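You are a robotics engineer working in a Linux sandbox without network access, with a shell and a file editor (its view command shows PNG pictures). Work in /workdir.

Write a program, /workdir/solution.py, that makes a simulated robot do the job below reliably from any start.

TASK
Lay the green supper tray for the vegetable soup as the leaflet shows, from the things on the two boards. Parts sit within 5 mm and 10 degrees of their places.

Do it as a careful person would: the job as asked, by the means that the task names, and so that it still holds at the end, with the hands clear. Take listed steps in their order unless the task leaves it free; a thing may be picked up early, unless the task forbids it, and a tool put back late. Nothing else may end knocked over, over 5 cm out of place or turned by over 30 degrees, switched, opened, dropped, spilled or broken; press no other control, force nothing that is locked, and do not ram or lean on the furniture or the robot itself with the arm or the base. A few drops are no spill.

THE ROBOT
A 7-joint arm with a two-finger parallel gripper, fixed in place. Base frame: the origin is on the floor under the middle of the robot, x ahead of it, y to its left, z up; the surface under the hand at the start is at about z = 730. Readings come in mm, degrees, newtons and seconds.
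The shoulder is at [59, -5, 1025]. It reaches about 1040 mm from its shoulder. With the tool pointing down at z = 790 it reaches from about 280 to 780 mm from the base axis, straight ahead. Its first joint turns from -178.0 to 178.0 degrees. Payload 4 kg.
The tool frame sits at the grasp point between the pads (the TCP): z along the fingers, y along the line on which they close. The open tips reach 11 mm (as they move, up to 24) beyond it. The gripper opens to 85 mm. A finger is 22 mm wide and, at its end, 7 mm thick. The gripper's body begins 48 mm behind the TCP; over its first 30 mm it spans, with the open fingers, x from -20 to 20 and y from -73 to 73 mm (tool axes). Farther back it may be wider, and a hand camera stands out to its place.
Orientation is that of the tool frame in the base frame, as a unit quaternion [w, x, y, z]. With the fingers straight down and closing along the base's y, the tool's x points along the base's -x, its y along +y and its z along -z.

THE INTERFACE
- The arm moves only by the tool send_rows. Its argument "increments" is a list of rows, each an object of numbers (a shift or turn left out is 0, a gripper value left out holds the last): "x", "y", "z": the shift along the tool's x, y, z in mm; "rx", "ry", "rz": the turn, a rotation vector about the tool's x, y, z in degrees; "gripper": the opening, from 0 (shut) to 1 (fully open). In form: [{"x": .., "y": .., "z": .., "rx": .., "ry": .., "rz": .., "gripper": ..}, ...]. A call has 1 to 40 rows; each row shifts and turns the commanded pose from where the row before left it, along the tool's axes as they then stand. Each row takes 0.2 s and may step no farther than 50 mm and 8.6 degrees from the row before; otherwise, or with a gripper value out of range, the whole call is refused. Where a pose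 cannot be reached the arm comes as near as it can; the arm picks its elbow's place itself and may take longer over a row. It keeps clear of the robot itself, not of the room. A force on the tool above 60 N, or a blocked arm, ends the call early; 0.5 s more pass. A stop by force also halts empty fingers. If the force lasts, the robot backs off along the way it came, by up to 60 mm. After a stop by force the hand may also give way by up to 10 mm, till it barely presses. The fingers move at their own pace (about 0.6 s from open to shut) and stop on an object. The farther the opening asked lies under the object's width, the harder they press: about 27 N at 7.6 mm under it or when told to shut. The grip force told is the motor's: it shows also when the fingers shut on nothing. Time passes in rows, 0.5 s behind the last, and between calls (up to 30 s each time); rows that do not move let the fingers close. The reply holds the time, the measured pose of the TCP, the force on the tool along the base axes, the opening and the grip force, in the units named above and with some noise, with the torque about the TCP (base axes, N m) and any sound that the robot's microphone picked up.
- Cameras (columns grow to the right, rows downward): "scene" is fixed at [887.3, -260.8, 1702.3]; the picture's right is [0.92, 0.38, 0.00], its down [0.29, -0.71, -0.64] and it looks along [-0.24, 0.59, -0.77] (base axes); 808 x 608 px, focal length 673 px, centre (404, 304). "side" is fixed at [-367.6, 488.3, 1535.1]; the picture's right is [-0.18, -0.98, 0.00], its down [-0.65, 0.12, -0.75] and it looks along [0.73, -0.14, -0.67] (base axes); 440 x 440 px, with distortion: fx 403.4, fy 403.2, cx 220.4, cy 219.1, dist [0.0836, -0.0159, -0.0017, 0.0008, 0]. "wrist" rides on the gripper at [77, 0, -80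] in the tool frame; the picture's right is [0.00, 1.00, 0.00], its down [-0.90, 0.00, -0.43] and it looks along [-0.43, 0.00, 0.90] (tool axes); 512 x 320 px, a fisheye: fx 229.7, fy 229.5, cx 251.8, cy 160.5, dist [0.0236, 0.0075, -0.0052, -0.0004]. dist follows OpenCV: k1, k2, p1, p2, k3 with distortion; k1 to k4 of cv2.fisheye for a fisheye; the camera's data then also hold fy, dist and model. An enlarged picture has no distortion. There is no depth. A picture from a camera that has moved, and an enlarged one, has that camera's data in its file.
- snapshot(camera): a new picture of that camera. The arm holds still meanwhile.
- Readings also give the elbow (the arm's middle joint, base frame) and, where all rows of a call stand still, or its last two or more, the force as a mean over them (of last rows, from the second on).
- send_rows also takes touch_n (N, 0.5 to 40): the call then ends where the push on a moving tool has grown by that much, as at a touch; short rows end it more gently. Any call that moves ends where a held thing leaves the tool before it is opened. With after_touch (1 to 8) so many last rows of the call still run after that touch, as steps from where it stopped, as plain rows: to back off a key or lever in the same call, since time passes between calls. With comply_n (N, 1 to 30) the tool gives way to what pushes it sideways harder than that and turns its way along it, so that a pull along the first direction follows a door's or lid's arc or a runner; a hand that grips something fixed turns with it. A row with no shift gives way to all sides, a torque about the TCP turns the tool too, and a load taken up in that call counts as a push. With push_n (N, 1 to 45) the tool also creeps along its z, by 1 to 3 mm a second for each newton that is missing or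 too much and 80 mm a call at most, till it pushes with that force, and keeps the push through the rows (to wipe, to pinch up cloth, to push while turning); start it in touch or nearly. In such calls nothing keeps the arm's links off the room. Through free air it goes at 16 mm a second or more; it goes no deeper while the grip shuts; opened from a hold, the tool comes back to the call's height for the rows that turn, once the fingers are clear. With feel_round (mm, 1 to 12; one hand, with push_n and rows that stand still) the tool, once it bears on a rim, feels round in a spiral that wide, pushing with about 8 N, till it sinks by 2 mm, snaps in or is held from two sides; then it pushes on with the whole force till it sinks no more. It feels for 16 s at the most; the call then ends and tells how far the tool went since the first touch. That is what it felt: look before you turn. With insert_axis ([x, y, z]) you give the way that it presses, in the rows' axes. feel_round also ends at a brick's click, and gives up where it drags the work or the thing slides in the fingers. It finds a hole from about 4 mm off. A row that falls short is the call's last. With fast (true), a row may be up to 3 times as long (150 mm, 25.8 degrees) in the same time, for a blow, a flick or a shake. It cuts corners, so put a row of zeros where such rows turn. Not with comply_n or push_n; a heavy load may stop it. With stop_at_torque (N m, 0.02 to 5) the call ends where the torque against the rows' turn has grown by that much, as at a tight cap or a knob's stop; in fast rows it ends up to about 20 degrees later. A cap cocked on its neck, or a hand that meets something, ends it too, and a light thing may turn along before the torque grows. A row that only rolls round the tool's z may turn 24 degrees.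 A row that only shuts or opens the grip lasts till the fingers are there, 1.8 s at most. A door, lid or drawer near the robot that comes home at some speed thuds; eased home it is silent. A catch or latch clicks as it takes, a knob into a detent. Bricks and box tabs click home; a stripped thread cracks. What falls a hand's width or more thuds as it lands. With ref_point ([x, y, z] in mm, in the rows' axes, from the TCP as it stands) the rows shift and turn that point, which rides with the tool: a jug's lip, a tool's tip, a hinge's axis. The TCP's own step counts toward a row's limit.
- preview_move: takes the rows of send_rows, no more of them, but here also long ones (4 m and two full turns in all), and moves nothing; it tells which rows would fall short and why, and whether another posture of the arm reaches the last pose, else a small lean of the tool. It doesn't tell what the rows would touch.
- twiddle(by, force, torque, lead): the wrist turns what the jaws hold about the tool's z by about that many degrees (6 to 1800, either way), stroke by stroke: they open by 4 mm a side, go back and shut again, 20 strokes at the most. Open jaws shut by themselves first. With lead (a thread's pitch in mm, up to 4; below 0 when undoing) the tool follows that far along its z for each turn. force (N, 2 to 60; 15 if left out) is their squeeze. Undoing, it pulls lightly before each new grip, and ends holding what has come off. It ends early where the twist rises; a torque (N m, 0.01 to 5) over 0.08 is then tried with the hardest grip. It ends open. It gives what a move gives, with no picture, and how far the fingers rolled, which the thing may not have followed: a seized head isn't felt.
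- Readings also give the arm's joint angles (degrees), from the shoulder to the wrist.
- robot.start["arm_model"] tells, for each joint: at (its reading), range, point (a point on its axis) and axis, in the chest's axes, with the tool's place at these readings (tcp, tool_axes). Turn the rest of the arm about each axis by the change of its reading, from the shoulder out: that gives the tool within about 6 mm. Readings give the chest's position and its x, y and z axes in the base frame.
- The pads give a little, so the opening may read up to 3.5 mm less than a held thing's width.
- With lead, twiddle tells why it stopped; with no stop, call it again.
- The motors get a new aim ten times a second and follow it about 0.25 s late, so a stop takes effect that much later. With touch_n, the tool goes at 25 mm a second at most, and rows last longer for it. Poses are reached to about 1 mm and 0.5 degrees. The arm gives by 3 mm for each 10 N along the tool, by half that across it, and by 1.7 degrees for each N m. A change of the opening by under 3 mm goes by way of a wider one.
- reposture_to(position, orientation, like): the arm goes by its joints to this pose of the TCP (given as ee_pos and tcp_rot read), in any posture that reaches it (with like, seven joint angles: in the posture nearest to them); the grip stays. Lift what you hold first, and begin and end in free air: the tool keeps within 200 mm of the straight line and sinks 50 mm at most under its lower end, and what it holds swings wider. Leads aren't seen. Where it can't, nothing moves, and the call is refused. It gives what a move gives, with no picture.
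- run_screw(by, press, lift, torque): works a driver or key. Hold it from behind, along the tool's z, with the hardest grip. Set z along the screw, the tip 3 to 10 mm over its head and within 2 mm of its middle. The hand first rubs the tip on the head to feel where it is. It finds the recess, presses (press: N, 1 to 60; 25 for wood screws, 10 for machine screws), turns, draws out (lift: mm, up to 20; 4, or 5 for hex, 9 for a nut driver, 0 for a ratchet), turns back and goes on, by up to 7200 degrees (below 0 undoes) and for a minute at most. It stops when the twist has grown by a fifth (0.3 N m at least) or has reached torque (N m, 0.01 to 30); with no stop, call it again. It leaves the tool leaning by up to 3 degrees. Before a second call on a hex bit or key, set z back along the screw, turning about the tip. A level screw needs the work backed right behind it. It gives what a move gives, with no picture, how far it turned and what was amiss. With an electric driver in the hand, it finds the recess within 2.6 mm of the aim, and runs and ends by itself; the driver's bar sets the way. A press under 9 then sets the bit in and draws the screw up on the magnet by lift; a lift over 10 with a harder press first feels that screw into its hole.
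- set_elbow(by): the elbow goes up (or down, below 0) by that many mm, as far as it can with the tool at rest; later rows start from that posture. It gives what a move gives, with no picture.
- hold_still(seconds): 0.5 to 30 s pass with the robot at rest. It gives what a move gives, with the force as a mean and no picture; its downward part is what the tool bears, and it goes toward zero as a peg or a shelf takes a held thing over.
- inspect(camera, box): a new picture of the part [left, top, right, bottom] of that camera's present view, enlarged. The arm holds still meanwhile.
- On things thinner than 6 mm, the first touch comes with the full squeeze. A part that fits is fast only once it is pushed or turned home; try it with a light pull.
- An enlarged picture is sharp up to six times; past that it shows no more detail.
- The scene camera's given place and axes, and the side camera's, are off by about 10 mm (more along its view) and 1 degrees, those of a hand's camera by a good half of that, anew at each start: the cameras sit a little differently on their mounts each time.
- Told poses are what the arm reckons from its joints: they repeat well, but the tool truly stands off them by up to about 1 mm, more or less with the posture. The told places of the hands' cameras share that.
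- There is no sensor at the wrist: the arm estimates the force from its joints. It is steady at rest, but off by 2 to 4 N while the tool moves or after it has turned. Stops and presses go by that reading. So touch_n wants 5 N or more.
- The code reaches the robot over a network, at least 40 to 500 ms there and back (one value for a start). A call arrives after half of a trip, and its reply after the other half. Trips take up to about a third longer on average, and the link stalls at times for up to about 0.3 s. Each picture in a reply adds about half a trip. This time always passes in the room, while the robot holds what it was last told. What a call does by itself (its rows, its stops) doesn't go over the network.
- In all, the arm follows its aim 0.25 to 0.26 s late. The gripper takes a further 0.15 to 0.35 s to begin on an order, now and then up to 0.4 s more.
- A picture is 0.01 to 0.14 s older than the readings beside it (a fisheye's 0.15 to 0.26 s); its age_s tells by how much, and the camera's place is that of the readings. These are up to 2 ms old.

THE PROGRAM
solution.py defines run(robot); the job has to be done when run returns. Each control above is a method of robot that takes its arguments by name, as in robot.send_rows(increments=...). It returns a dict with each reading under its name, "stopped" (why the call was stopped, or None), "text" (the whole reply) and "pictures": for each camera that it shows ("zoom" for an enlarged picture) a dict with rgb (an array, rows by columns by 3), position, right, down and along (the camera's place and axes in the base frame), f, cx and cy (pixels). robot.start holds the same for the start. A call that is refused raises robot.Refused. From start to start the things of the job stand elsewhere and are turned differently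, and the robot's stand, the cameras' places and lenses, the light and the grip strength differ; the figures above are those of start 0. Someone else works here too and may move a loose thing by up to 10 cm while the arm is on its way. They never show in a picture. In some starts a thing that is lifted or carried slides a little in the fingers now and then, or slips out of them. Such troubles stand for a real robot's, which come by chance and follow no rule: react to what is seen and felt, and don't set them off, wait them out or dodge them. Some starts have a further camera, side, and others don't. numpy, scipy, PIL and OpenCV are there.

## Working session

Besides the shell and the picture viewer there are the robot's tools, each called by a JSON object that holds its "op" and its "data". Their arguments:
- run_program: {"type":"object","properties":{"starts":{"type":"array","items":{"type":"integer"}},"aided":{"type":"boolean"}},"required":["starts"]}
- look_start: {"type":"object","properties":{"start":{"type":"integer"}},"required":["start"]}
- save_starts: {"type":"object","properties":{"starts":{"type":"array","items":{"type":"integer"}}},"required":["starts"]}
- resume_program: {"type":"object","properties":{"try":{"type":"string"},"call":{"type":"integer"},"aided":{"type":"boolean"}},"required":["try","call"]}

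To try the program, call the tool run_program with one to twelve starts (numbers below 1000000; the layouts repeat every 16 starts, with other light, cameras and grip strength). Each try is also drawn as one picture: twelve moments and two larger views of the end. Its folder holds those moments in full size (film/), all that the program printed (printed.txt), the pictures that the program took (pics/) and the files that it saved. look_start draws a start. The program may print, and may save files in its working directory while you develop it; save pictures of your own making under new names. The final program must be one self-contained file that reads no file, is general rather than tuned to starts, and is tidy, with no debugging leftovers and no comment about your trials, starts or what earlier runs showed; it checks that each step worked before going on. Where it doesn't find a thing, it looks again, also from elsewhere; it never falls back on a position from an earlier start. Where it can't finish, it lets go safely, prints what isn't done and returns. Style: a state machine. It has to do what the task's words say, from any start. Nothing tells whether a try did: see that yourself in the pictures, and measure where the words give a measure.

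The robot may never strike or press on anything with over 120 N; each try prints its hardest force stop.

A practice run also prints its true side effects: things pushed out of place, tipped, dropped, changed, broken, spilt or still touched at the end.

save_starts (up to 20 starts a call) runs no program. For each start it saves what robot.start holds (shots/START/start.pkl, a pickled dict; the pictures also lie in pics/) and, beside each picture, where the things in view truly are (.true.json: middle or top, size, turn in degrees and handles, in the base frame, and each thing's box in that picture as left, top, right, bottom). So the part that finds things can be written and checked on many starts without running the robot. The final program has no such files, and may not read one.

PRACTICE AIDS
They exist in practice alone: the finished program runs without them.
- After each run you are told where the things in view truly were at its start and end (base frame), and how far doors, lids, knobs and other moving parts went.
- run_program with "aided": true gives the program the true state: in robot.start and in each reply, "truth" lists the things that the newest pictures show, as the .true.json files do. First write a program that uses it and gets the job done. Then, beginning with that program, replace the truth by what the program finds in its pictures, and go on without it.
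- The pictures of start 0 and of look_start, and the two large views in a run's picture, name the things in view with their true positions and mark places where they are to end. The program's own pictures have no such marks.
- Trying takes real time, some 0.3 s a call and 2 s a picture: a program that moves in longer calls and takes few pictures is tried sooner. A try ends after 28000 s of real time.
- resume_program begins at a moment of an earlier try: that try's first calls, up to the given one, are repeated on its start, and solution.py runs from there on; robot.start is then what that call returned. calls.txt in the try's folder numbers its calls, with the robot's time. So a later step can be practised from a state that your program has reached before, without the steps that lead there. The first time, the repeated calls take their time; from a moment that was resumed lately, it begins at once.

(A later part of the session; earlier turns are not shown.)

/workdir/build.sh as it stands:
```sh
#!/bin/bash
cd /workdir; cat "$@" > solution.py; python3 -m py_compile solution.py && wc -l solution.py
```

```bash
cd /workdir && sed -n '655,722p;950,968p' runs/016_start41/log.txt | grep -v '    pic' | cut -c1-260; sed -n '386,396p' runs/016_start41/log.txt | cut -c1-150
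```

```text
    f 16 t409.6 z 85 err [-0.5 -0.2 -0.9] [-0.1 -0.1 -0.1] F [1.0, -0.1, 1.6] gap 50.4 j [ 12 -11  57 -34] {'touch_n': 8}  
    f 2 t411.6 z 86 err [-0.2 -0.3  0. ] [-0.1 -0.  -0. ] F [0.5, -0.3, 0.7] gap 35.6 j [ 12 -11  57 -34]   
  => grasp LIFT cpu 0.0  
LIFT almond oil cruet t411.6
    f 6 t413.4 z 130 err [-0.3 -0.4 -0.6] [-0.1 -0.  -0. ] F [0.9, 0.2, -0.3] gap 21.6 j [ 13 -10  62 -35]   
      fit almond oil cruet 0.8 3 sup 0.21 fill 0.09 seen 2.1 moved [ 0.7  0.1 -0.9] [ 0.3 -0.5 -0. ]
      fit almond oil cruet 6.0 3 sup 0.24 fill 0.16 seen 2.2 moved [ 2.1 -0.7 -6.6] [ 1.7  0.1 -0. ]
      fit almond oil cruet 6.0 3 sup 0.25 fill 0.20 seen 2.2 moved [0.9 0.7 2.3] [ 0.7 -0.6 -0.1]
      fit almond oil cruet 6.0 3 sup 0.22 fill 0.27 seen 2.2 moved [ 8.7 -8.5 -8.9] [-1.4 -3.4 -0.7]
      fit almond oil cruet 6.0 3 sup 0.22 fill 0.15 seen 2.3 moved [ -2.6   3.5 -12.9] [9.2 6.7 0.5]
  => lift PUT_BACK cpu 0.4 hold change [0. 0. 0.] [0. 0. 0.] support  TRUE err [-1.6 -0.8 39.9] yaw -0.0 tilt 1
PUT_BACK almond oil cruet t413.4
    f 13 t416.0 z 127 err [ 0.3  0.3 47. ] [ 0.  -0.1 -0. ] F [-0.5, 0.3, 0.0] gap 21.2 j [ 12 -10  62 -35] {'touch_n': 7} stopped in row 4: the force on the tool changed by as much as was aske 
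    f 2 t417.6 z 127 err [0. 0. 0.] [-0. -0.  0.] F [0.0, -0.2, 0.4] gap 49.9 j [ 12 -10  62 -35]   
    f 8 t419.9 z 207 err [-0.8 -0.4 -0.3] [ 0.   0.1 -0. ] F [-1.5, -0.2, -0.9] gap 49.9 j [ 13  -9  73 -36]   
  => put_back INSPECT cpu 0.0  
INSPECT almond oil cruet t419.9
    f 4 t422.2 z 300 err [-0.6 -0.4  0.3] [ 0.2  0.3 -0.1] F [0.2, -0.7, -0.2] gap 85.1 j [ 10  -6  86 -24]   
      fit almond oil cruet 3.0 3 sup 0.18 fill 0.20 seen 3.0 moved [ 2.9  0.1 -4.1] [1.2 2.3 0.6]
      search almond oil cruet sup 0.54 fill 0.73 seen 3.0 [334.3 -98.6  66.9] tilt 0
      fit toast 1.5 3 sup 0.62 fill 0.67 seen 2.5 moved [-0.3 -0.1 -0. ] [ 0.1 -0.1 -0. ]
      fit toast 1.5 3 sup 0.52 fill 0.63 seen 2.7 moved [-0.5  0.1 -0.1] [-0.1  0.1  0.1]
      fit toast 1.5 3 sup 0.55 fill 0.68 seen 2.8 moved [-0.1  0.3 -0.1] [ 0.3 -0.1  0. ]
  => inspect INSPECT cpu 0.9  TRUE err [-0.4  1.3 -0.2] yaw -0.0 tilt 0
INSPECT almond oil cruet t422.2
    f 3 t425.0 z 259 err [-0.4 -0.2 -0. ] [ 0.1 -0.   0. ] F [-0.4, 0.3, 0.2] gap 85.1 j [ 10  -6  80 -24]   
      fit almond oil cruet 3.0 3 sup 0.55 fill 0.73 seen 3.0 moved [ 0.1 -0.4 -0.6] [0.1 0.1 0.5]
      fit almond oil cruet 1.5 3 sup 0.54 fill 0.74 seen 3.0 moved [ 0.2 -0.3 -0.2] [0.1 0.1 0.1]
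      fit toast 1.5 3 sup 0.63 fill 0.67 seen 2.5 moved [-0.3 -0.5  0. ] [ 0.2 -0.1 -0. ]
      fit toast 1.5 3 sup 0.56 fill 0.65 seen 2.7 moved [-0.4 -0.3 -0.1] [-0.   0.1  0.1]
      fit toast 1.5 3 sup 0.58 fill 0.68 seen 2.8 moved [-0.  -0.1 -0.1] [ 0.3 -0.1  0.1]
  => inspect APPROACH cpu 0.9 cost 0.0 lean 0 strain 0.0 at [334.7 -98.7   8.8] tilt 0 grip [ 0.  0. 54.] TRUE err [-0.2  0.8 -0.2] yaw -0.0 tilt 0
APPROACH almond oil cruet t425.0
    f 4 t428.3 z 166 err [ 0.1 -0.7 -0.1] [-0.  -0.1  0.3] F [-1.2, -0.5, 1.2] gap 49.9 j [  8  -6  67 -18]   
      fit almond oil cruet 4.0 1 sup 0.56 fill 0.74 seen 1.0 moved [0.1 0.1 0. ] [ 0.1  0.1 -0.5]
      fit almond oil cruet 3.0 4 sup 0.55 fill 0.73 seen 4.0 moved [-0.1  0.1 -0.5] [0.  0.1 0.6]
      fit almond oil cruet 1.5 4 sup 0.55 fill 0.74 seen 4.0 moved [ 0.3 -0.2 -0.2] [0.1 0.1 0.2]
  => approach GRASP cpu 0.2  TRUE err [-0.1  0.8 -0.2] yaw 0.0 tilt 0
GRASP almond oil cruet t428.3
    f 1 t429.6 z 166 err [-0.2 -0.7  0.1] [-0.1  0.  -0.1] F [-0.8, -0.4, 1.6] gap 49.9 j [  8  -6  67 -18]   
    f 17 t433.6 z 86 err [-0.2 -0.3  0.1] [-0.1 -0.1 -0.1] F [-0.5, 1.0, -0.5] gap 49.9 j [  8  -7  56 -17] {'touch_n': 8}  
    f 2 t435.6 z 86 err [-0.2 -0.3  0.3] [-0.1  0.1 -0.1] F [-0.3, 1.3, -1.0] gap 35.6 j [  8  -7  56 -17]   
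  => grasp LIFT cpu 0.0  
LIFT almond oil cruet t435.6
    f 6 t437.5 z 131 err [-0.3 -0.3  0.3] [-0.1  0.  -0.1] F [0.0, -1.3, -4.4] gap 33.1 j [  8  -6  62 -17]   
      fit almond oil cruet 0.8 3 sup 0.20 fill 0.31 seen 2.5 moved [ 1.3  0.1 -0.4] [ 0.9 -0.6  0. ]
      fit almond oil cruet 6.0 3 sup 0.46 fill 0.68 seen 2.8 moved [  0.1   0.9 -19.5] [ 1.8 -1.  -0.1]
      fit almond oil cruet 6.0 3 sup 0.47 fill 0.68 seen 2.8 moved [ 0.1  1.1 -4.7] [ 1.6 -1.  -0.1]
      fit almond oil cruet 6.0 3 sup 0.38 fill 0.68 seen 2.8 moved [  1.4  -0.2 -19.4] [ -7.7 -23.3  -0.3]
      fit almond oil cruet 6.0 3 sup 0.23 fill 0.48 seen 2.5 moved [-7.6  4.  -9.8] [ 7.7 12.8  0.2]
  => lift PUT_BACK cpu 0.4 hold change [-0.2 -0.9 19.5] [ 2.   0.2 -0. ] support  TRUE err [-0.4  0.2 -0.4] yaw 0.0 tilt 2
PUT_BACK almond oil cruet t437.5
    f 13 t441.2 z 105 err [ 0.6  0.3 25.1] [-0.   0.1 -0.1] F [0.7, 1.7, 0.9] gap 33.1 j [  8  -7  59 -17] {'touch_n': 7} stopped in row 9: the force on the tool changed by as much as was aske 
    f 2 t442.8 z 105 err [0.1 0.1 0. ] [ 0.  0. -0.] F [1.0, 2.2, 0.8] gap 50.4 j [  8  -7  59 -17]   
    f 8 t445.1 z 186 err [ 0.2 -0.1  0.8] [ 0.  0. -0.] F [-0.4, 1.6, 1.2] gap 50.4 j [  8  -6  70 -18]   
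  => lift CARRY cpu 0.1 hold change [0.5 1.3 0.2] [-0.5 -0.2  0.4] support  TRUE err [-0.6  1.3 -0.9] yaw -0.0 tilt 12
CARRY saucer t571.9
    f 17 t575.4 z 103 err [-123.4   86.6   33. ] [-5.5 -4.  -3. ] F [-2.2, 1.2, 0.3] gap 0.0 j [-23 -52  45  58]  stopped in row 11: the held thing left the tool; the commanded pose is 
  => carry PUT_BACK cpu 0.0  
LOST saucer t575.4
    f 3 t576.6 z 143 err [ 0.   0.4 -0.1] [-0.2 -0.1 -0.1] F [-1.2, -0.8, -1.6] gap 0.0 j [-23 -50  49  52]   
  => lost SEARCH cpu 0.0  
SEARCH saucer t576.6
    f 18 t580.9 z 243 err [ 0.1  0.6 -0.2] [ 0.1 -0.2  0. ] F [-1.1, -0.2, -0.2] gap 84.9 j [-31  -1  47  77]   
    f 15 t585.3 z 247 err [-0.5  0.9  0.5] [-0.3 -0.2 -0.2] F [-1.9, -1.2, 0.7] gap 84.9 j [-12  -6  64  -7]   
    f 6 t587.5 z 232 err [-0.2  0.1  0.1] [-0.2  0.2  0.2] F [-1.0, -0.5, -0.4] gap 84.9 j [ 15  12  78 -56]   
      search saucer sup 0.66 fill 0.91 seen 5.0 [-306.4  -24.6   24.7] tilt 13
      fit bowl 1.5 5 sup 0.43 fill 0.81 seen 4.9 moved [-1.  -0.2 -0.5] [ 0.1  0.  -0.6]
      fit toast rack 1.5 5 sup 0.53 fill 0.82 seen 4.8 moved [ 0.1 -3.  -0.2] [ 0.  -0.  -4.6]
  => search CHOOSE cpu 0.9  
CHOOSE pepper pot t230.6
  => choose INSPECT cpu 0.0  
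INSPECT pepper pot t230.6
    f 15 t236.5 z 186 err [ 0.   0.3 -0. ] [ 0.1 -0.1 -0.3] F [-2.2, -1.3, 3.9] gap 84.9 j [-2 35 73 10]   
    pic 84 wrist
    pic 85 scene
    pic 86 side
      fit pepper pot 3.0 3 sup 0.52 fill 0.80 seen 3.0 moved [ 1.  -0.4 -0.2] [-0.4 -0.8  0.1]
      fit olive oil cruet 1.5 3 sup 0.49 fill 0.74 seen 2.8 moved [ 0.5 -0.5 -0.1] [-0.1 -0.1  0.2]
  => inspect SEARCH cpu 2.6  TRUE err [ 0.1 -0.2 -1.6] yaw 0.0 tilt 91
```

View /workdir/runs/016_start41/film.png

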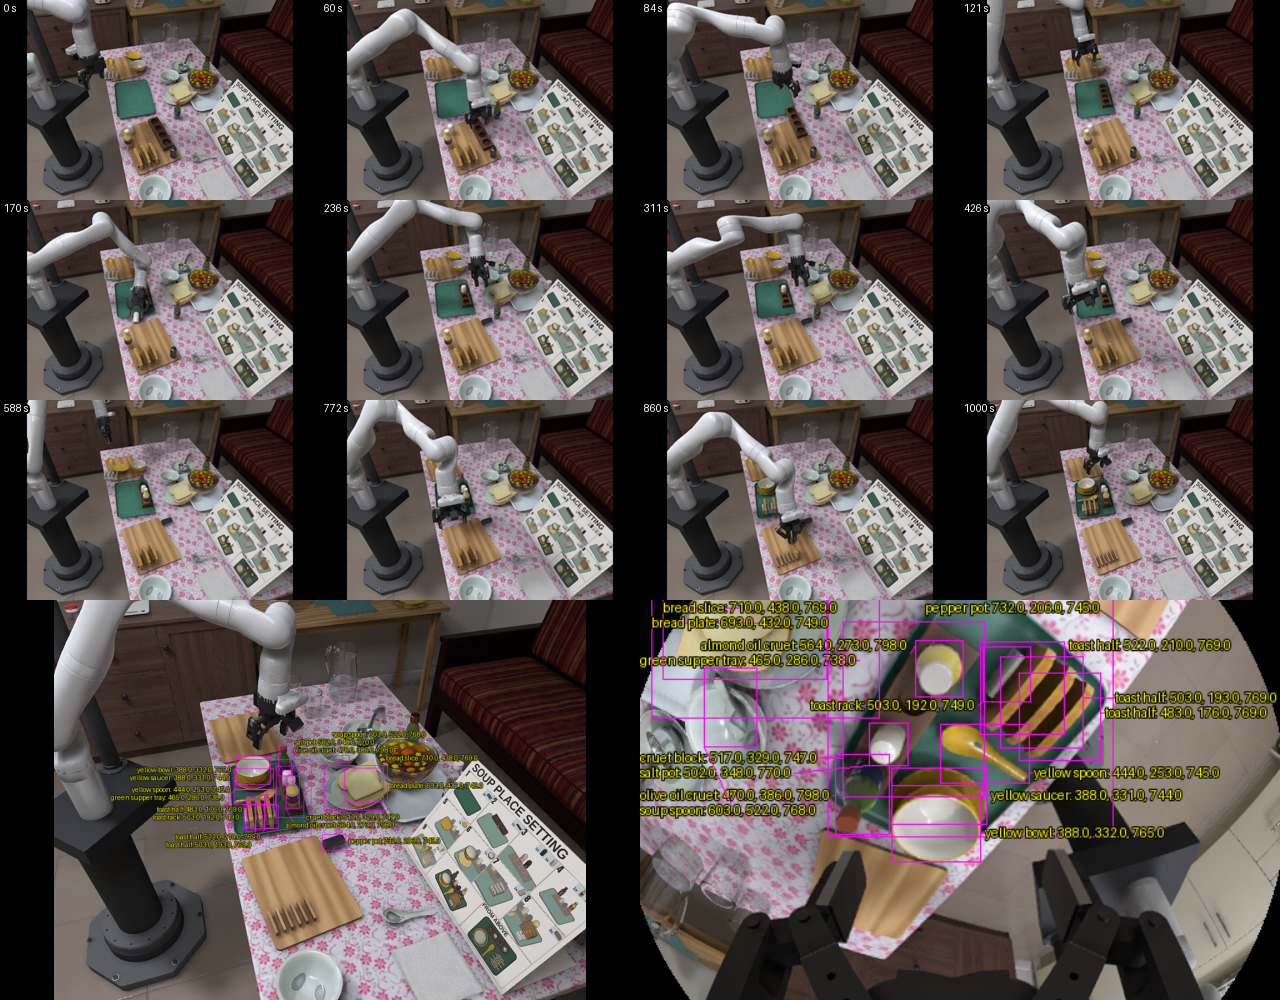

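```bash
cd /workdir && wc -l src/*.py && cat b.sh
```

```text
  107 src/a_base.py
  145 src/b_shape.py
  230 src/c_view.py
  200 src/d_fit.py
  175 src/e_models.py
  210 src/f_table.py
  128 src/g_arm.py
   54 src/h_eyes.py
  101 src/i_plan.py
  357 src/j_job.py
 1707 total
#!/bin/bash
cd /workdir; ./build.sh src/[a-j]_*.py "$@"
```

```bash
cd /workdir && cat src/a_base.py src/b_shape.py src/c_view.py
```

```text
import collections
import contextlib
import enum
import functools
import typing

import cv2
import numpy as np
from scipy import ndimage
from scipy.spatial import ConvexHull
from scipy.spatial.transform import Rotation

# ---------------------------------------------------------------- geometry

UP = np.array([0.0, 0.0, 1.0])
FINGERS_DOWN = np.diag([1.0, -1.0, -1.0, 1.0])


def frame(shift=(0, 0, 0), turn=(0, 0, 0)):
    """A rigid transform from a shift (mm) and a rotation vector (degrees), or a stack of them."""
    shift, turn = np.broadcast_arrays(np.array(shift, float), np.array(turn, float))
    pose = np.zeros(shift.shape[:-1] + (4, 4))
    pose[..., :3, :3] = Rotation.from_rotvec(turn.copy(), degrees=True).as_matrix()
    pose[..., :3, 3], pose[..., 3, 3] = shift, 1
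    return pose


def flat(x, y, z=0.0, yaw=0.0):
    return frame((x, y, z), (0, 0, yaw))


def inverse(pose):
    return np.linalg.inv(pose)


def apply(pose, points):
    """Transforms points by one pose, or a list of points by each of a stack of poses."""
    shift = pose[:3, 3] if pose.ndim == 2 else pose[..., None, :3, 3]
    return np.asarray(points, float) @ pose[..., :3, :3].swapaxes(-1, -2) + shift


def raised(pose, height):
    return frame((0, 0, height)) @ pose


def unit(vectors):
    vectors = np.asarray(vectors, float)
    return vectors / np.maximum(np.linalg.norm(vectors, axis=-1, keepdims=True), 1e-9)


def wrap(angle, period=360.0):
    return (angle + period / 2) % period - period / 2


def bearing(vectors):
    return np.degrees(np.arctan2(vectors[..., 1], vectors[..., 0]))


def angle_between(a, b):
    return np.degrees(np.arccos(np.clip((unit(a) * unit(b)).sum(-1), -1, 1)))


def heading(angle):
    angle = np.radians(angle)
    return np.stack([np.cos(angle), np.sin(angle), np.zeros_like(angle)], -1)


def rotation_of(pose):
    return Rotation.from_matrix(pose[:3, :3]).as_rotvec(degrees=True)


def tilt_of(pose):
    return angle_between(pose[..., :3, 2], UP)


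def difference(a, b):
    """Distance (mm) and angle (degrees) between two poses."""
    return np.linalg.norm(a[:3, 3] - b[:3, 3]), np.linalg.norm(rotation_of(inverse(a) @ b))


def tool_pose(point, yaw, lean=(0, 0)):
    """The tool pointing down with its camera side towards yaw, then leant about its own x and y."""
    return flat(*point, yaw) @ FINGERS_DOWN @ frame(turn=(*lean, 0))


def yaw_and_lean(pose):
    """The inverse of tool_pose."""
    x, y, z, w = Rotation.from_matrix((pose @ FINGERS_DOWN)[:3, :3]).as_quat()
    yaw = wrap(2 * np.degrees(np.arctan2(z, w)))
    return yaw, rotation_of(inverse(tool_pose((0, 0, 0), yaw)) @ pose)[:2]


def line_of_poses(start, goal, step, turn=0.0):
    """Tool poses along the straight line to a goal; of the ways round to its yaw, they take the nearest to turn."""
    (yaw, lean), (goal_yaw, goal_lean) = yaw_and_lean(start), yaw_and_lean(goal)
    here, there = start[:3, 3], goal[:3, 3]
    turn += wrap(goal_yaw - yaw - turn)
    angle = np.hypot(turn, np.linalg.norm(goal_lean - lean))
    count = int(np.ceil(max(np.linalg.norm(there - here) / step, angle / min(7.0, step / 3.5), 1)))
    return [tool_pose(here + (there - here) * t, yaw + turn * t, lean + (goal_lean - lean) * t)
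            for t in np.arange(1, count + 1) / count]


def grid(*axes):
    return np.stack(np.meshgrid(*axes, indexing="ij"), -1).reshape(-1, len(axes)).astype(float)


# ---------------------------------------------------------------- solids


class Solid:
    """A triangle mesh whose faces carry colour names, with any further visible lines (marks) on it."""

    def __init__(self, *pieces, marks=()):
        offsets = np.cumsum([0] + [len(piece[0]) for piece in pieces])
        self.vertices = np.concatenate([piece[0] for piece in pieces] + list(marks))
        self.faces = np.concatenate([piece[1] + offset for piece, offset in zip(pieces, offsets)])
        self.paint = np.concatenate([piece[2] for piece in pieces])
        corners = self.vertices[self.faces]
        spans = np.cross(corners[:, 1] - corners[:, 0], corners[:, 2] - corners[:, 0])
        self.normals, self.areas, self.middles = unit(spans), np.linalg.norm(spans, axis=1) / 2, corners.mean(1)
        halves = self.faces[:, [0, 1, 1, 2, 2, 0]].reshape(-1, 2)
        order = np.lexsort(np.sort(halves, axis=1).T)
        self.edges, self.sides = halves[order[::2]], (order // 3).reshape(-1, 2)
        left, right = self.sides.T
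        self.border = self.paint[left] != self.paint[right]
        self.crease = (self.normals[left] * self.normals[right]).sum(1) < 0.75
        starts = offsets[-1] + np.cumsum([0] + [len(mark) for mark in marks])
        self.marks = np.array([(start + i, start + (i + 1) % len(mark)) for start, mark in zip(starts, marks)
                               for i in range(len(mark))], int).reshape(-1, 2)
        self.low, self.high = self.vertices.min(0), self.vertices.max(0)
        self.centre = (self.low + self.high) / 2
        self.radius = np.linalg.norm(self.vertices - self.centre, axis=1).max()

    def cloud(self):
        """Points about a millimetre and a half apart all over the surface."""
        return self.surface(int(self.areas.sum() / 2))[0]

    def surface(self, count):
        """Evenly spread points on the surface, and the face that each lies on."""
        steps = np.arange(count) + 0.5
        faces = np.searchsorted(np.cumsum(self.areas), steps / count * self.areas.sum())
        across, along = np.sqrt(steps * 0.7549 % 1)[:, None], (steps * 0.5698 % 1)[:, None]
        a, b, c = self.vertices[self.faces[faces]].transpose(1, 0, 2)
        return a + across * (b - a + along * (c - b)), faces


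def loft(loops, paint, pose=np.eye(4)):
    """A closed skin over loops of equal length; paint names one colour, or one for each cap and band."""
    loops = np.array(loops, float)
    count, length = loops.shape[:2]
    paint = [paint] * (count + 1) if isinstance(paint, str) else paint
    vertices = np.concatenate([loops.reshape(-1, 3), loops[[0, -1]].mean(1)])
    here = np.arange(length)
    there, last = (here + 1) % length, (count - 1) * length
    bands = [np.c_[there, here, np.full(length, count * length)]]
    for start in range(0, last, length):
        bands.append(start + np.r_[np.c_[here, there, there + length], np.c_[here, there + length, here + length]])
    bands.append(np.c_[last + here, last + there, np.full(length, count * length + 1)])
    faces = np.concatenate(bands)
    if np.linalg.det(vertices[faces]).sum() < 0:
        faces = faces[:, ::-1]
    return apply(pose, vertices), faces, np.repeat(paint, [len(band) for band in bands])


def circle(radius, z=0.0, count=36):
    angles = np.linspace(0, 2 * np.pi, count, endpoint=False)
    return np.c_[radius * np.cos(angles), radius * np.sin(angles), np.full(count, z)]


def lathe(profile, paint, count=36):
    return loft([circle(radius, z, count) for radius, z in profile], paint)


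def rounded(length, width, corner, z):
    return [(x * (length / 2 - corner), y * (width / 2 - corner), z) + corner * heading(90 * quarter + angle)
            for quarter, (x, y) in enumerate([(1, 1), (-1, 1), (-1, -1), (1, -1)]) for angle in range(0, 91, 18)]


def box(low, high, paint, pose=np.eye(4)):
    (x0, y0, z0), (x1, y1, z1) = low, high
    return loft([[(x0, y0, z), (x1, y0, z), (x1, y1, z), (x0, y1, z)] for z in (z0, z1)], paint, pose)


def bar(start, end, half_x, half_y):
    """A box round a line: its frame and its half sizes."""
    start, end = np.array(start, float), np.array(end, float)
    along = unit(end - start)
    side = unit(np.cross(along, [1.0, 1e-3, 0.0]))
    pose = np.eye(4)
    pose[:3] = np.array([np.cross(side, along), side, along, (start + end) / 2]).T
    return pose, np.array([half_x, half_y, np.linalg.norm(end - start) / 2])


def boxes_solid(boxes):
    return Solid(*[box(-half, half, "black", pose) for pose, half in boxes])


# ---------------------------------------------------------------- the hand

FULL_GAP = 85.0


def tip_reach(gap):
    """How far the finger tips stand beyond the TCP."""
    return np.sqrt(57.5 ** 2 - (gap / 2 - 5.7) ** 2) - 33.0


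def hand_boxes(gap):
    """The hand as boxes in the tool frame; the two pads come first."""
    tip, face = tip_reach(gap), gap / 2
    swing = np.radians(46.0 * (1 - gap / FULL_GAP))
    knuckle_y, knuckle_z = 30.6 + 31.8 * np.cos(swing - 0.13), -83.5 + 31.8 * np.sin(swing - 0.13)
    finger = [((face + 3.3, tip - 37.5), (face + 3.3, tip), 11.0, 3.3),
              ((face + 10.0, tip - 45.0), (face + 10.0, tip - 6.3), 7.5, 3.5),
              ((13.0, -78.0), (face + 7.6, tip - 39.0), 19.5, 6.0),
              ((face + 8.0, tip - 43.0), (face + 30.0, tip - 50.0), 13.5, 5.5),
              ((knuckle_y, knuckle_z - 5.0), (face + 25.0, tip - 47.0), 13.5, 6.0),
              ((30.0, -84.0), (knuckle_y, knuckle_z), 6.0, 9.0)]
    boxes = [bar((0, side * a[0], a[1]), (0, side * b[0], b[1]), half_x, half_y)
             for a, b, half_x, half_y in finger for side in (1, -1)]
    return boxes + [bar((0, 0, -68), (0, 0, -48), 15, 27), bar((0, 0, -100), (0, 0, -68), 15, 41),
                    bar((0, 0, -200), (0, 0, -98), 37, 37), bar((0, 0, -350), (0, 0, -200), 46, 46),
                    bar((-43, 0, -121), (-43, 0, -82), 12, 13), bar((86, 0, -110.5), (74.5, 0, -87), 12, 13),
                    bar((53, 0, -124), (53, 0, -104), 18, 5), bar((56, 0, -168), (56, 0, -135), 21, 46)]


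@functools.cache
def hand_solid(gap):
    return boxes_solid(hand_boxes(gap))


@functools.cache
def fingers_solid(gap):
    """What the hand's own camera can see of the hand."""
    return boxes_solid(hand_boxes(gap)[:14])


@functools.cache
def hand_points(gap):
    """Points on the hand: a close-set group on the fingers, and one on all the rest."""
    boxes = hand_boxes(gap)
    groups = []
    for group, spacing in ((boxes[:4], 4.0), (boxes[4:], 14.0)):
        points = []
        for pose, half in group:
            spots = grid(*(np.linspace(-1, 1, int(2 * side / spacing) + 2) for side in half))
            points.append(apply(pose, half * spots[(abs(spots) == 1).sum(1) > (spacing < 10)]))
        groups.append(np.concatenate(points))
    return groups

# ---------------------------------------------------------------- pictures and cameras

# Against the cloth's white: log brightness, red over green, green over blue; then their spreads.
COLOURS = {"cloth": (-0.10, 0.02, 0.00, 0.35, 0.040, 0.035), "pink": (-0.45, 0.30, -0.14, 0.35, 0.200, 0.090),
           "white": (-0.15, -0.02, 0.11, 0.32, 0.045, 0.050), "black": (-1.35, 0.03, 0.05, 0.40, 0.080, 0.080),
           "wood": (-0.42, 0.18, 0.40, 0.30, 0.040, 0.065), "walnut": (-1.25, 0.27, 0.30, 0.45, 0.080, 0.110),
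           "toast": (-0.45, 0.22, 0.62, 0.32, 0.045, 0.100), "yellow": (-0.22, 0.145, 1.00, 0.30, 0.045, 0.220),
           "oil": (-0.20, 0.035, 0.66, 0.28, 0.035, 0.120), "green": (-0.90, -0.22, 0.58, 0.30, 0.100, 0.200),
           "tray": (-0.50, -0.54, 0.19, 0.35, 0.110, 0.060), "blue": (-1.30, -0.15, -0.27, 0.35, 0.080, 0.150),
           "red": (-0.92, 0.49, 0.40, 0.28, 0.080, 0.090), "purple": (-1.40, 0.46, -0.45, 0.35, 0.140, 0.180)}


class Camera:
    """A camera whose true place differs from the told one by a small correction."""

    def __init__(self, name, picture, tool):
        self.name, self.on_hand = name, name == "wrist"
        self.mount = (inverse(tool) if self.on_hand else np.eye(4)) @ told_pose(picture)
        self.f, self.centre = picture["f"], np.array([picture["cx"], picture["cy"]])
        self.size = np.array(picture["rgb"].shape[1::-1])
        self.correction = np.eye(4)
        self.white = cloth_white([picture["rgb"]])

    def pose(self, tool):
        return (tool if self.on_hand else np.eye(4)) @ self.mount @ self.correction

    def box(self, centre, radius, tool):
        """The part of the whole picture that shows a ball; None where its middle lies outside."""
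        local = apply(inverse(self.pose(tool)), centre)
        local = local + min(radius, 0.9 * local[2]) * np.r_[[(0, 0, 0)], heading(np.arange(0, 360, 90))]
        off_axis = np.radians(angle_between(local, UP))[:, None]
        pixels = self.centre + self.f * unit(local[:, :2]) * (off_axis if self.on_hand else np.tan(off_axis))
        if local[0, 2] < 0 or (pixels[0] < 0).any() or (pixels[0] > self.size).any():
            return None
        least = self.size.max() / 12
        low, high = np.minimum(pixels.min(0), pixels[0] - least), np.maximum(pixels.max(0), pixels[0] + least)
        return [int(edge) for edge in (*np.maximum(low, 0), *np.minimum(high, self.size))]


class View:
    """One pinhole picture with its camera's data, and the tool's pose and the robot's bodies when it was taken."""

    def __init__(self, picture, camera, tool, bodies):
        self.rgb = np.ascontiguousarray(picture["rgb"], dtype=np.uint8)
        self.camera, self.tool, self.bodies = camera, tool, bodies
        self.told = told_pose(picture)
        self.f = picture["f"]
        self.centre = np.array([picture["cx"], picture["cy"]]) - 0.5
        self.size = np.array(self.rgb.shape[1::-1])
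        self.own = np.eye(4)

    @property
    def pose(self):
        return self.told @ self.camera.correction @ self.own

    @property
    def eye(self):
        return self.pose[:3, 3]

    def colours(self):
        """For each named colour, how surely each pixel has it (0 to 255)."""
        smooth = cv2.GaussianBlur(self.rgb.astype(np.float32), (0, 0), 1.1)
        red, green, blue = cv2.split(np.log((smooth + 6) / (self.camera.white + 6)))
        features = (green, red - green, green - blue)
        odds = np.array([np.exp(-0.5 * sum(((feature - mean) / spread) ** 2
                                           for feature, mean, spread in zip(features, model[:3], model[3:])))
                         for model in COLOURS.values()])
        shares = dict(zip(COLOURS, (255 * odds / (odds.sum(0) + 0.01)).astype(np.uint8)))
        return dict(shares, dark=shares["black"] + shares["walnut"])

    def colour_at(self, paints, pixels):
        """How surely the pixels have the colours named for their first axis; unknown colours count half."""
        found = np.full(pixels.shape[:-1], 0.5)
        for paint in self.colours.keys() & set(paints):
            found[paints == paint] = sample(self.colours[paint], pixels[paints == paint]) / 255
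        return found

    def project(self, points):
        local = apply(inverse(self.pose), points)
        return local[..., :2] / np.maximum(local[..., 2:], 1.0) * self.f + self.centre

    def rays(self, pixels):
        local = np.concatenate([(pixels - self.centre) / self.f, np.ones_like(pixels[..., :1])], -1)
        return local @ self.pose[:3, :3].T

    def on_level(self, pixels, z):
        rays = self.rays(pixels)
        return self.eye + rays * ((z - self.eye[2]) / np.minimum(rays[..., 2:], -1e-3))

    def shows(self, pixels, margin=2):
        return ((pixels > margin) & (pixels < self.size - 1 - margin)).all(-1)

    def scale_at(self, point):
        """Pixels per mm at a point."""
        return self.f / max(apply(inverse(self.pose), point)[2], 1.0)


def told_pose(picture):
    pose = np.eye(4)
    axes = np.array([picture["right"], picture["down"], picture["along"]], float).T
    pose[:3, :3] = Rotation.from_matrix(axes).as_matrix()
    pose[:3, 3] = picture["position"]
    return pose


def sample(image, pixels):
    """Bilinear look-up of an image at an array of pixel positions; zero outside."""
    shape = pixels.shape[:-1]
    count = int(np.prod(shape))
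    if count == 0:
        return np.zeros(shape + image.shape[2:], image.dtype)
    padded = np.zeros((-(-count // 1024) * 1024, 2), np.float32)
    padded[:count] = np.clip(pixels.reshape(-1, 2), -1e4, 1e4)
    found = cv2.remap(image, padded.reshape(-1, 1024, 2), None, cv2.INTER_LINEAR)
    return found.reshape((-1,) + image.shape[2:])[:count].reshape(shape + image.shape[2:])


def pinkness(rgb):
    red, green, blue = cv2.split(cv2.GaussianBlur(rgb.astype(np.float32), (0, 0), 1.0))
    return np.clip((red + blue - 2 * green) / (red + green + blue + 30), 0, 1)


def cloth_white(pictures):
    """The colour of the bright ground between the cloth's pink flowers."""
    grounds = []
    for rgb in pictures:
        smooth = cv2.GaussianBlur(rgb.astype(np.float32), (0, 0), 0.8)
        red, green, blue = cv2.split(smooth)
        flowers = (pinkness(rgb) > 0.1) & (blue > 1.06 * green) & (red > 1.25 * green) & (red > 80)
        grounds.append(smooth[cv2.blur(flowers.astype(np.float32), (25, 25)) > 0.08])
    ground = np.concatenate(grounds)
    if len(ground) < 500:
        return np.full(3, 180, np.float32)
    low, high = np.percentile(ground[:, 1], (60, 90))
    return np.median(ground[(ground[:, 1] >= low) & (ground[:, 1] <= high)], axis=0)


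def coarse_shift(views, reference, middle):
    """The level shift that lays the tray and the boards of some views onto those of the reference views."""
    step, reach = 5.0, 26
    plane = middle + grid(*[np.arange(-750, 750, step)] * 2, [0]).reshape(300, 300, 3)
    plans = [sum(sample(np.dstack([view.colours["tray"], view.colours["wood"]]) / np.float32(255) - np.float32(0.3),
                        view.project(plane)) for view in group).clip(-0.3, 0.5) for group in (reference, views)]
    score = cv2.matchTemplate(plans[0], plans[1][reach:-reach, reach:-reach], cv2.TM_CCORR)
    return np.r_[np.subtract(np.unravel_index(score.argmax(), score.shape), reach) * step, 0]


def cloth_matches(views, middle, table_z, search):
    """Tracks of tablecloth patches over the views: (patch, view, column, row) in each line."""
    step, half = 1.5, 14
    xs, ys = (np.arange(c - 750, c + 750, step) for c in middle[:2])
    plane = grid(xs, ys, [table_z]).reshape(len(xs), len(ys), 3)
    maps, covers = [], []
    for view in views:
        pixels = view.project(plane)
        sharp = (view.f * (view.eye[2] - table_z) / ((plane - view.eye) ** 2).sum(-1)) > 0.35
        cover = view.shows(pixels) & sharp
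        maps.append(sample(pinkness(view.rgb), pixels) * cover)
        covers.append(cv2.erode(cover.astype(np.uint8), np.ones((2 * half + 5,) * 2)))
    reach = half + int(search / step)
    tracks = []
    corners = grid(np.arange(reach, len(xs) - reach, 20), np.arange(reach, len(ys) - reach, 20)).astype(int)
    for patch, (i, j) in enumerate(corners):
        cuts = {k: maps[k][i - half:i + half + 1, j - half:j + half + 1]
                for k in range(len(views)) if covers[k][i, j]}
        cuts = {k: cut for k, cut in cuts.items() if cut.std() > 0.03}
        if len(cuts) < 2:
            continue
        first = max(cuts, key=lambda k: np.percentile(cuts[k], 70))
        found = {first: np.zeros(2)}
        for k in set(cuts) - {first}:
            score = cv2.matchTemplate(maps[k][i - reach:i + reach + 1, j - reach:j + reach + 1], cuts[first],
                                      cv2.TM_CCOEFF_NORMED)
            a, b = np.unravel_index(score.argmax(), score.shape)
            if score[a, b] > 0.88 and 0 < min(a, b) and max(a, b) < len(score) - 1:
                found[k] = np.array([a + peak_shift(*score[a - 1:a + 2, b]),
                                     b + peak_shift(*score[a, b - 1:b + 2])]) - (reach - half)
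        if len(found) > 1:
            tracks += [(patch, k, *views[k].project(plane[i, j] + [*(shift * step), 0])) for k, shift in found.items()]
    return np.array(tracks).reshape(-1, 4)


def peak_shift(before, at, after):
    """Where the top of a parabola through three neighbouring values lies."""
    return 0.5 * (before - after) / np.minimum(before - 2 * at + after, -1e-9)


def calibrate(views, middle, table_z):
    """Corrects the cameras until all views agree on the cloth's pattern; returns the table's height and the misfit."""
    cameras = list(dict.fromkeys(view.camera for view in views))
    for camera in cameras:
        camera.white = cloth_white([view.rgb for view in views if view.camera is camera])
    hand_views = [view for view in views if view.camera.on_hand]
    spread = np.r_[np.tile([10, 10, 10, 1, 1, 1], len(cameras)),
                   np.tile([0.4, 0.4, 0.4, 0.05, 0.05, 0.05], len(hand_views)), 1.5]

    def misfits(values, tracks):
        changes = frame(*values[:-1].reshape(-1, 2, 3).swapaxes(0, 1))
        for camera, change in zip(cameras, changes):
            camera.correction = change
        for view, change in zip(hand_views, changes[len(cameras):]):
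            view.own = change
        spots = np.zeros((len(tracks), 2))
        for k, view in enumerate(views):
            spots[tracks[:, 1] == k] = view.on_level(tracks[tracks[:, 1] == k, 2:], table_z + values[-1])[:, :2]
        _, patch, counts = np.unique(tracks[:, 0], return_inverse=True, return_counts=True)
        means = np.transpose([np.bincount(patch, axis) / counts for axis in spots.T])
        return (spots - means[patch]).ravel()

    values, scatter = np.zeros(len(spread)), np.inf
    misfits(values, np.zeros((0, 4)))
    for k, camera in enumerate(cameras):
        if not camera.on_hand:
            shift = coarse_shift([view for view in views if view.camera is camera], hand_views, middle)
            values[6 * k:6 * k + 3] = shift @ camera.mount[:3, :3]
    misfits(values, np.zeros((0, 4)))
    for search in (38, 6, 4):
        tracks = cloth_matches(views, middle, table_z + values[-1], search)
        if len(tracks) < 100:
            return table_z, np.inf
        errors = misfits(values, tracks)
        for _ in range(6):
            slopes = np.transpose([misfits(values + 1e-3 * way, tracks) - errors for way in np.eye(len(values))]) * 1e3
            scatter = max(1.5 * np.median(abs(errors)), 0.1)
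            weights = 1 / (1 + (errors / (2 * scatter)) ** 2) / max(scatter, 0.3) ** 2
            normal = slopes.T @ (slopes * weights[:, None]) + np.diag(spread ** -2)
            values = values - np.linalg.solve(normal, slopes.T @ (weights * errors) + values / spread ** 2)
            errors = misfits(values, tracks)
    return table_z + values[-1], scatter
```

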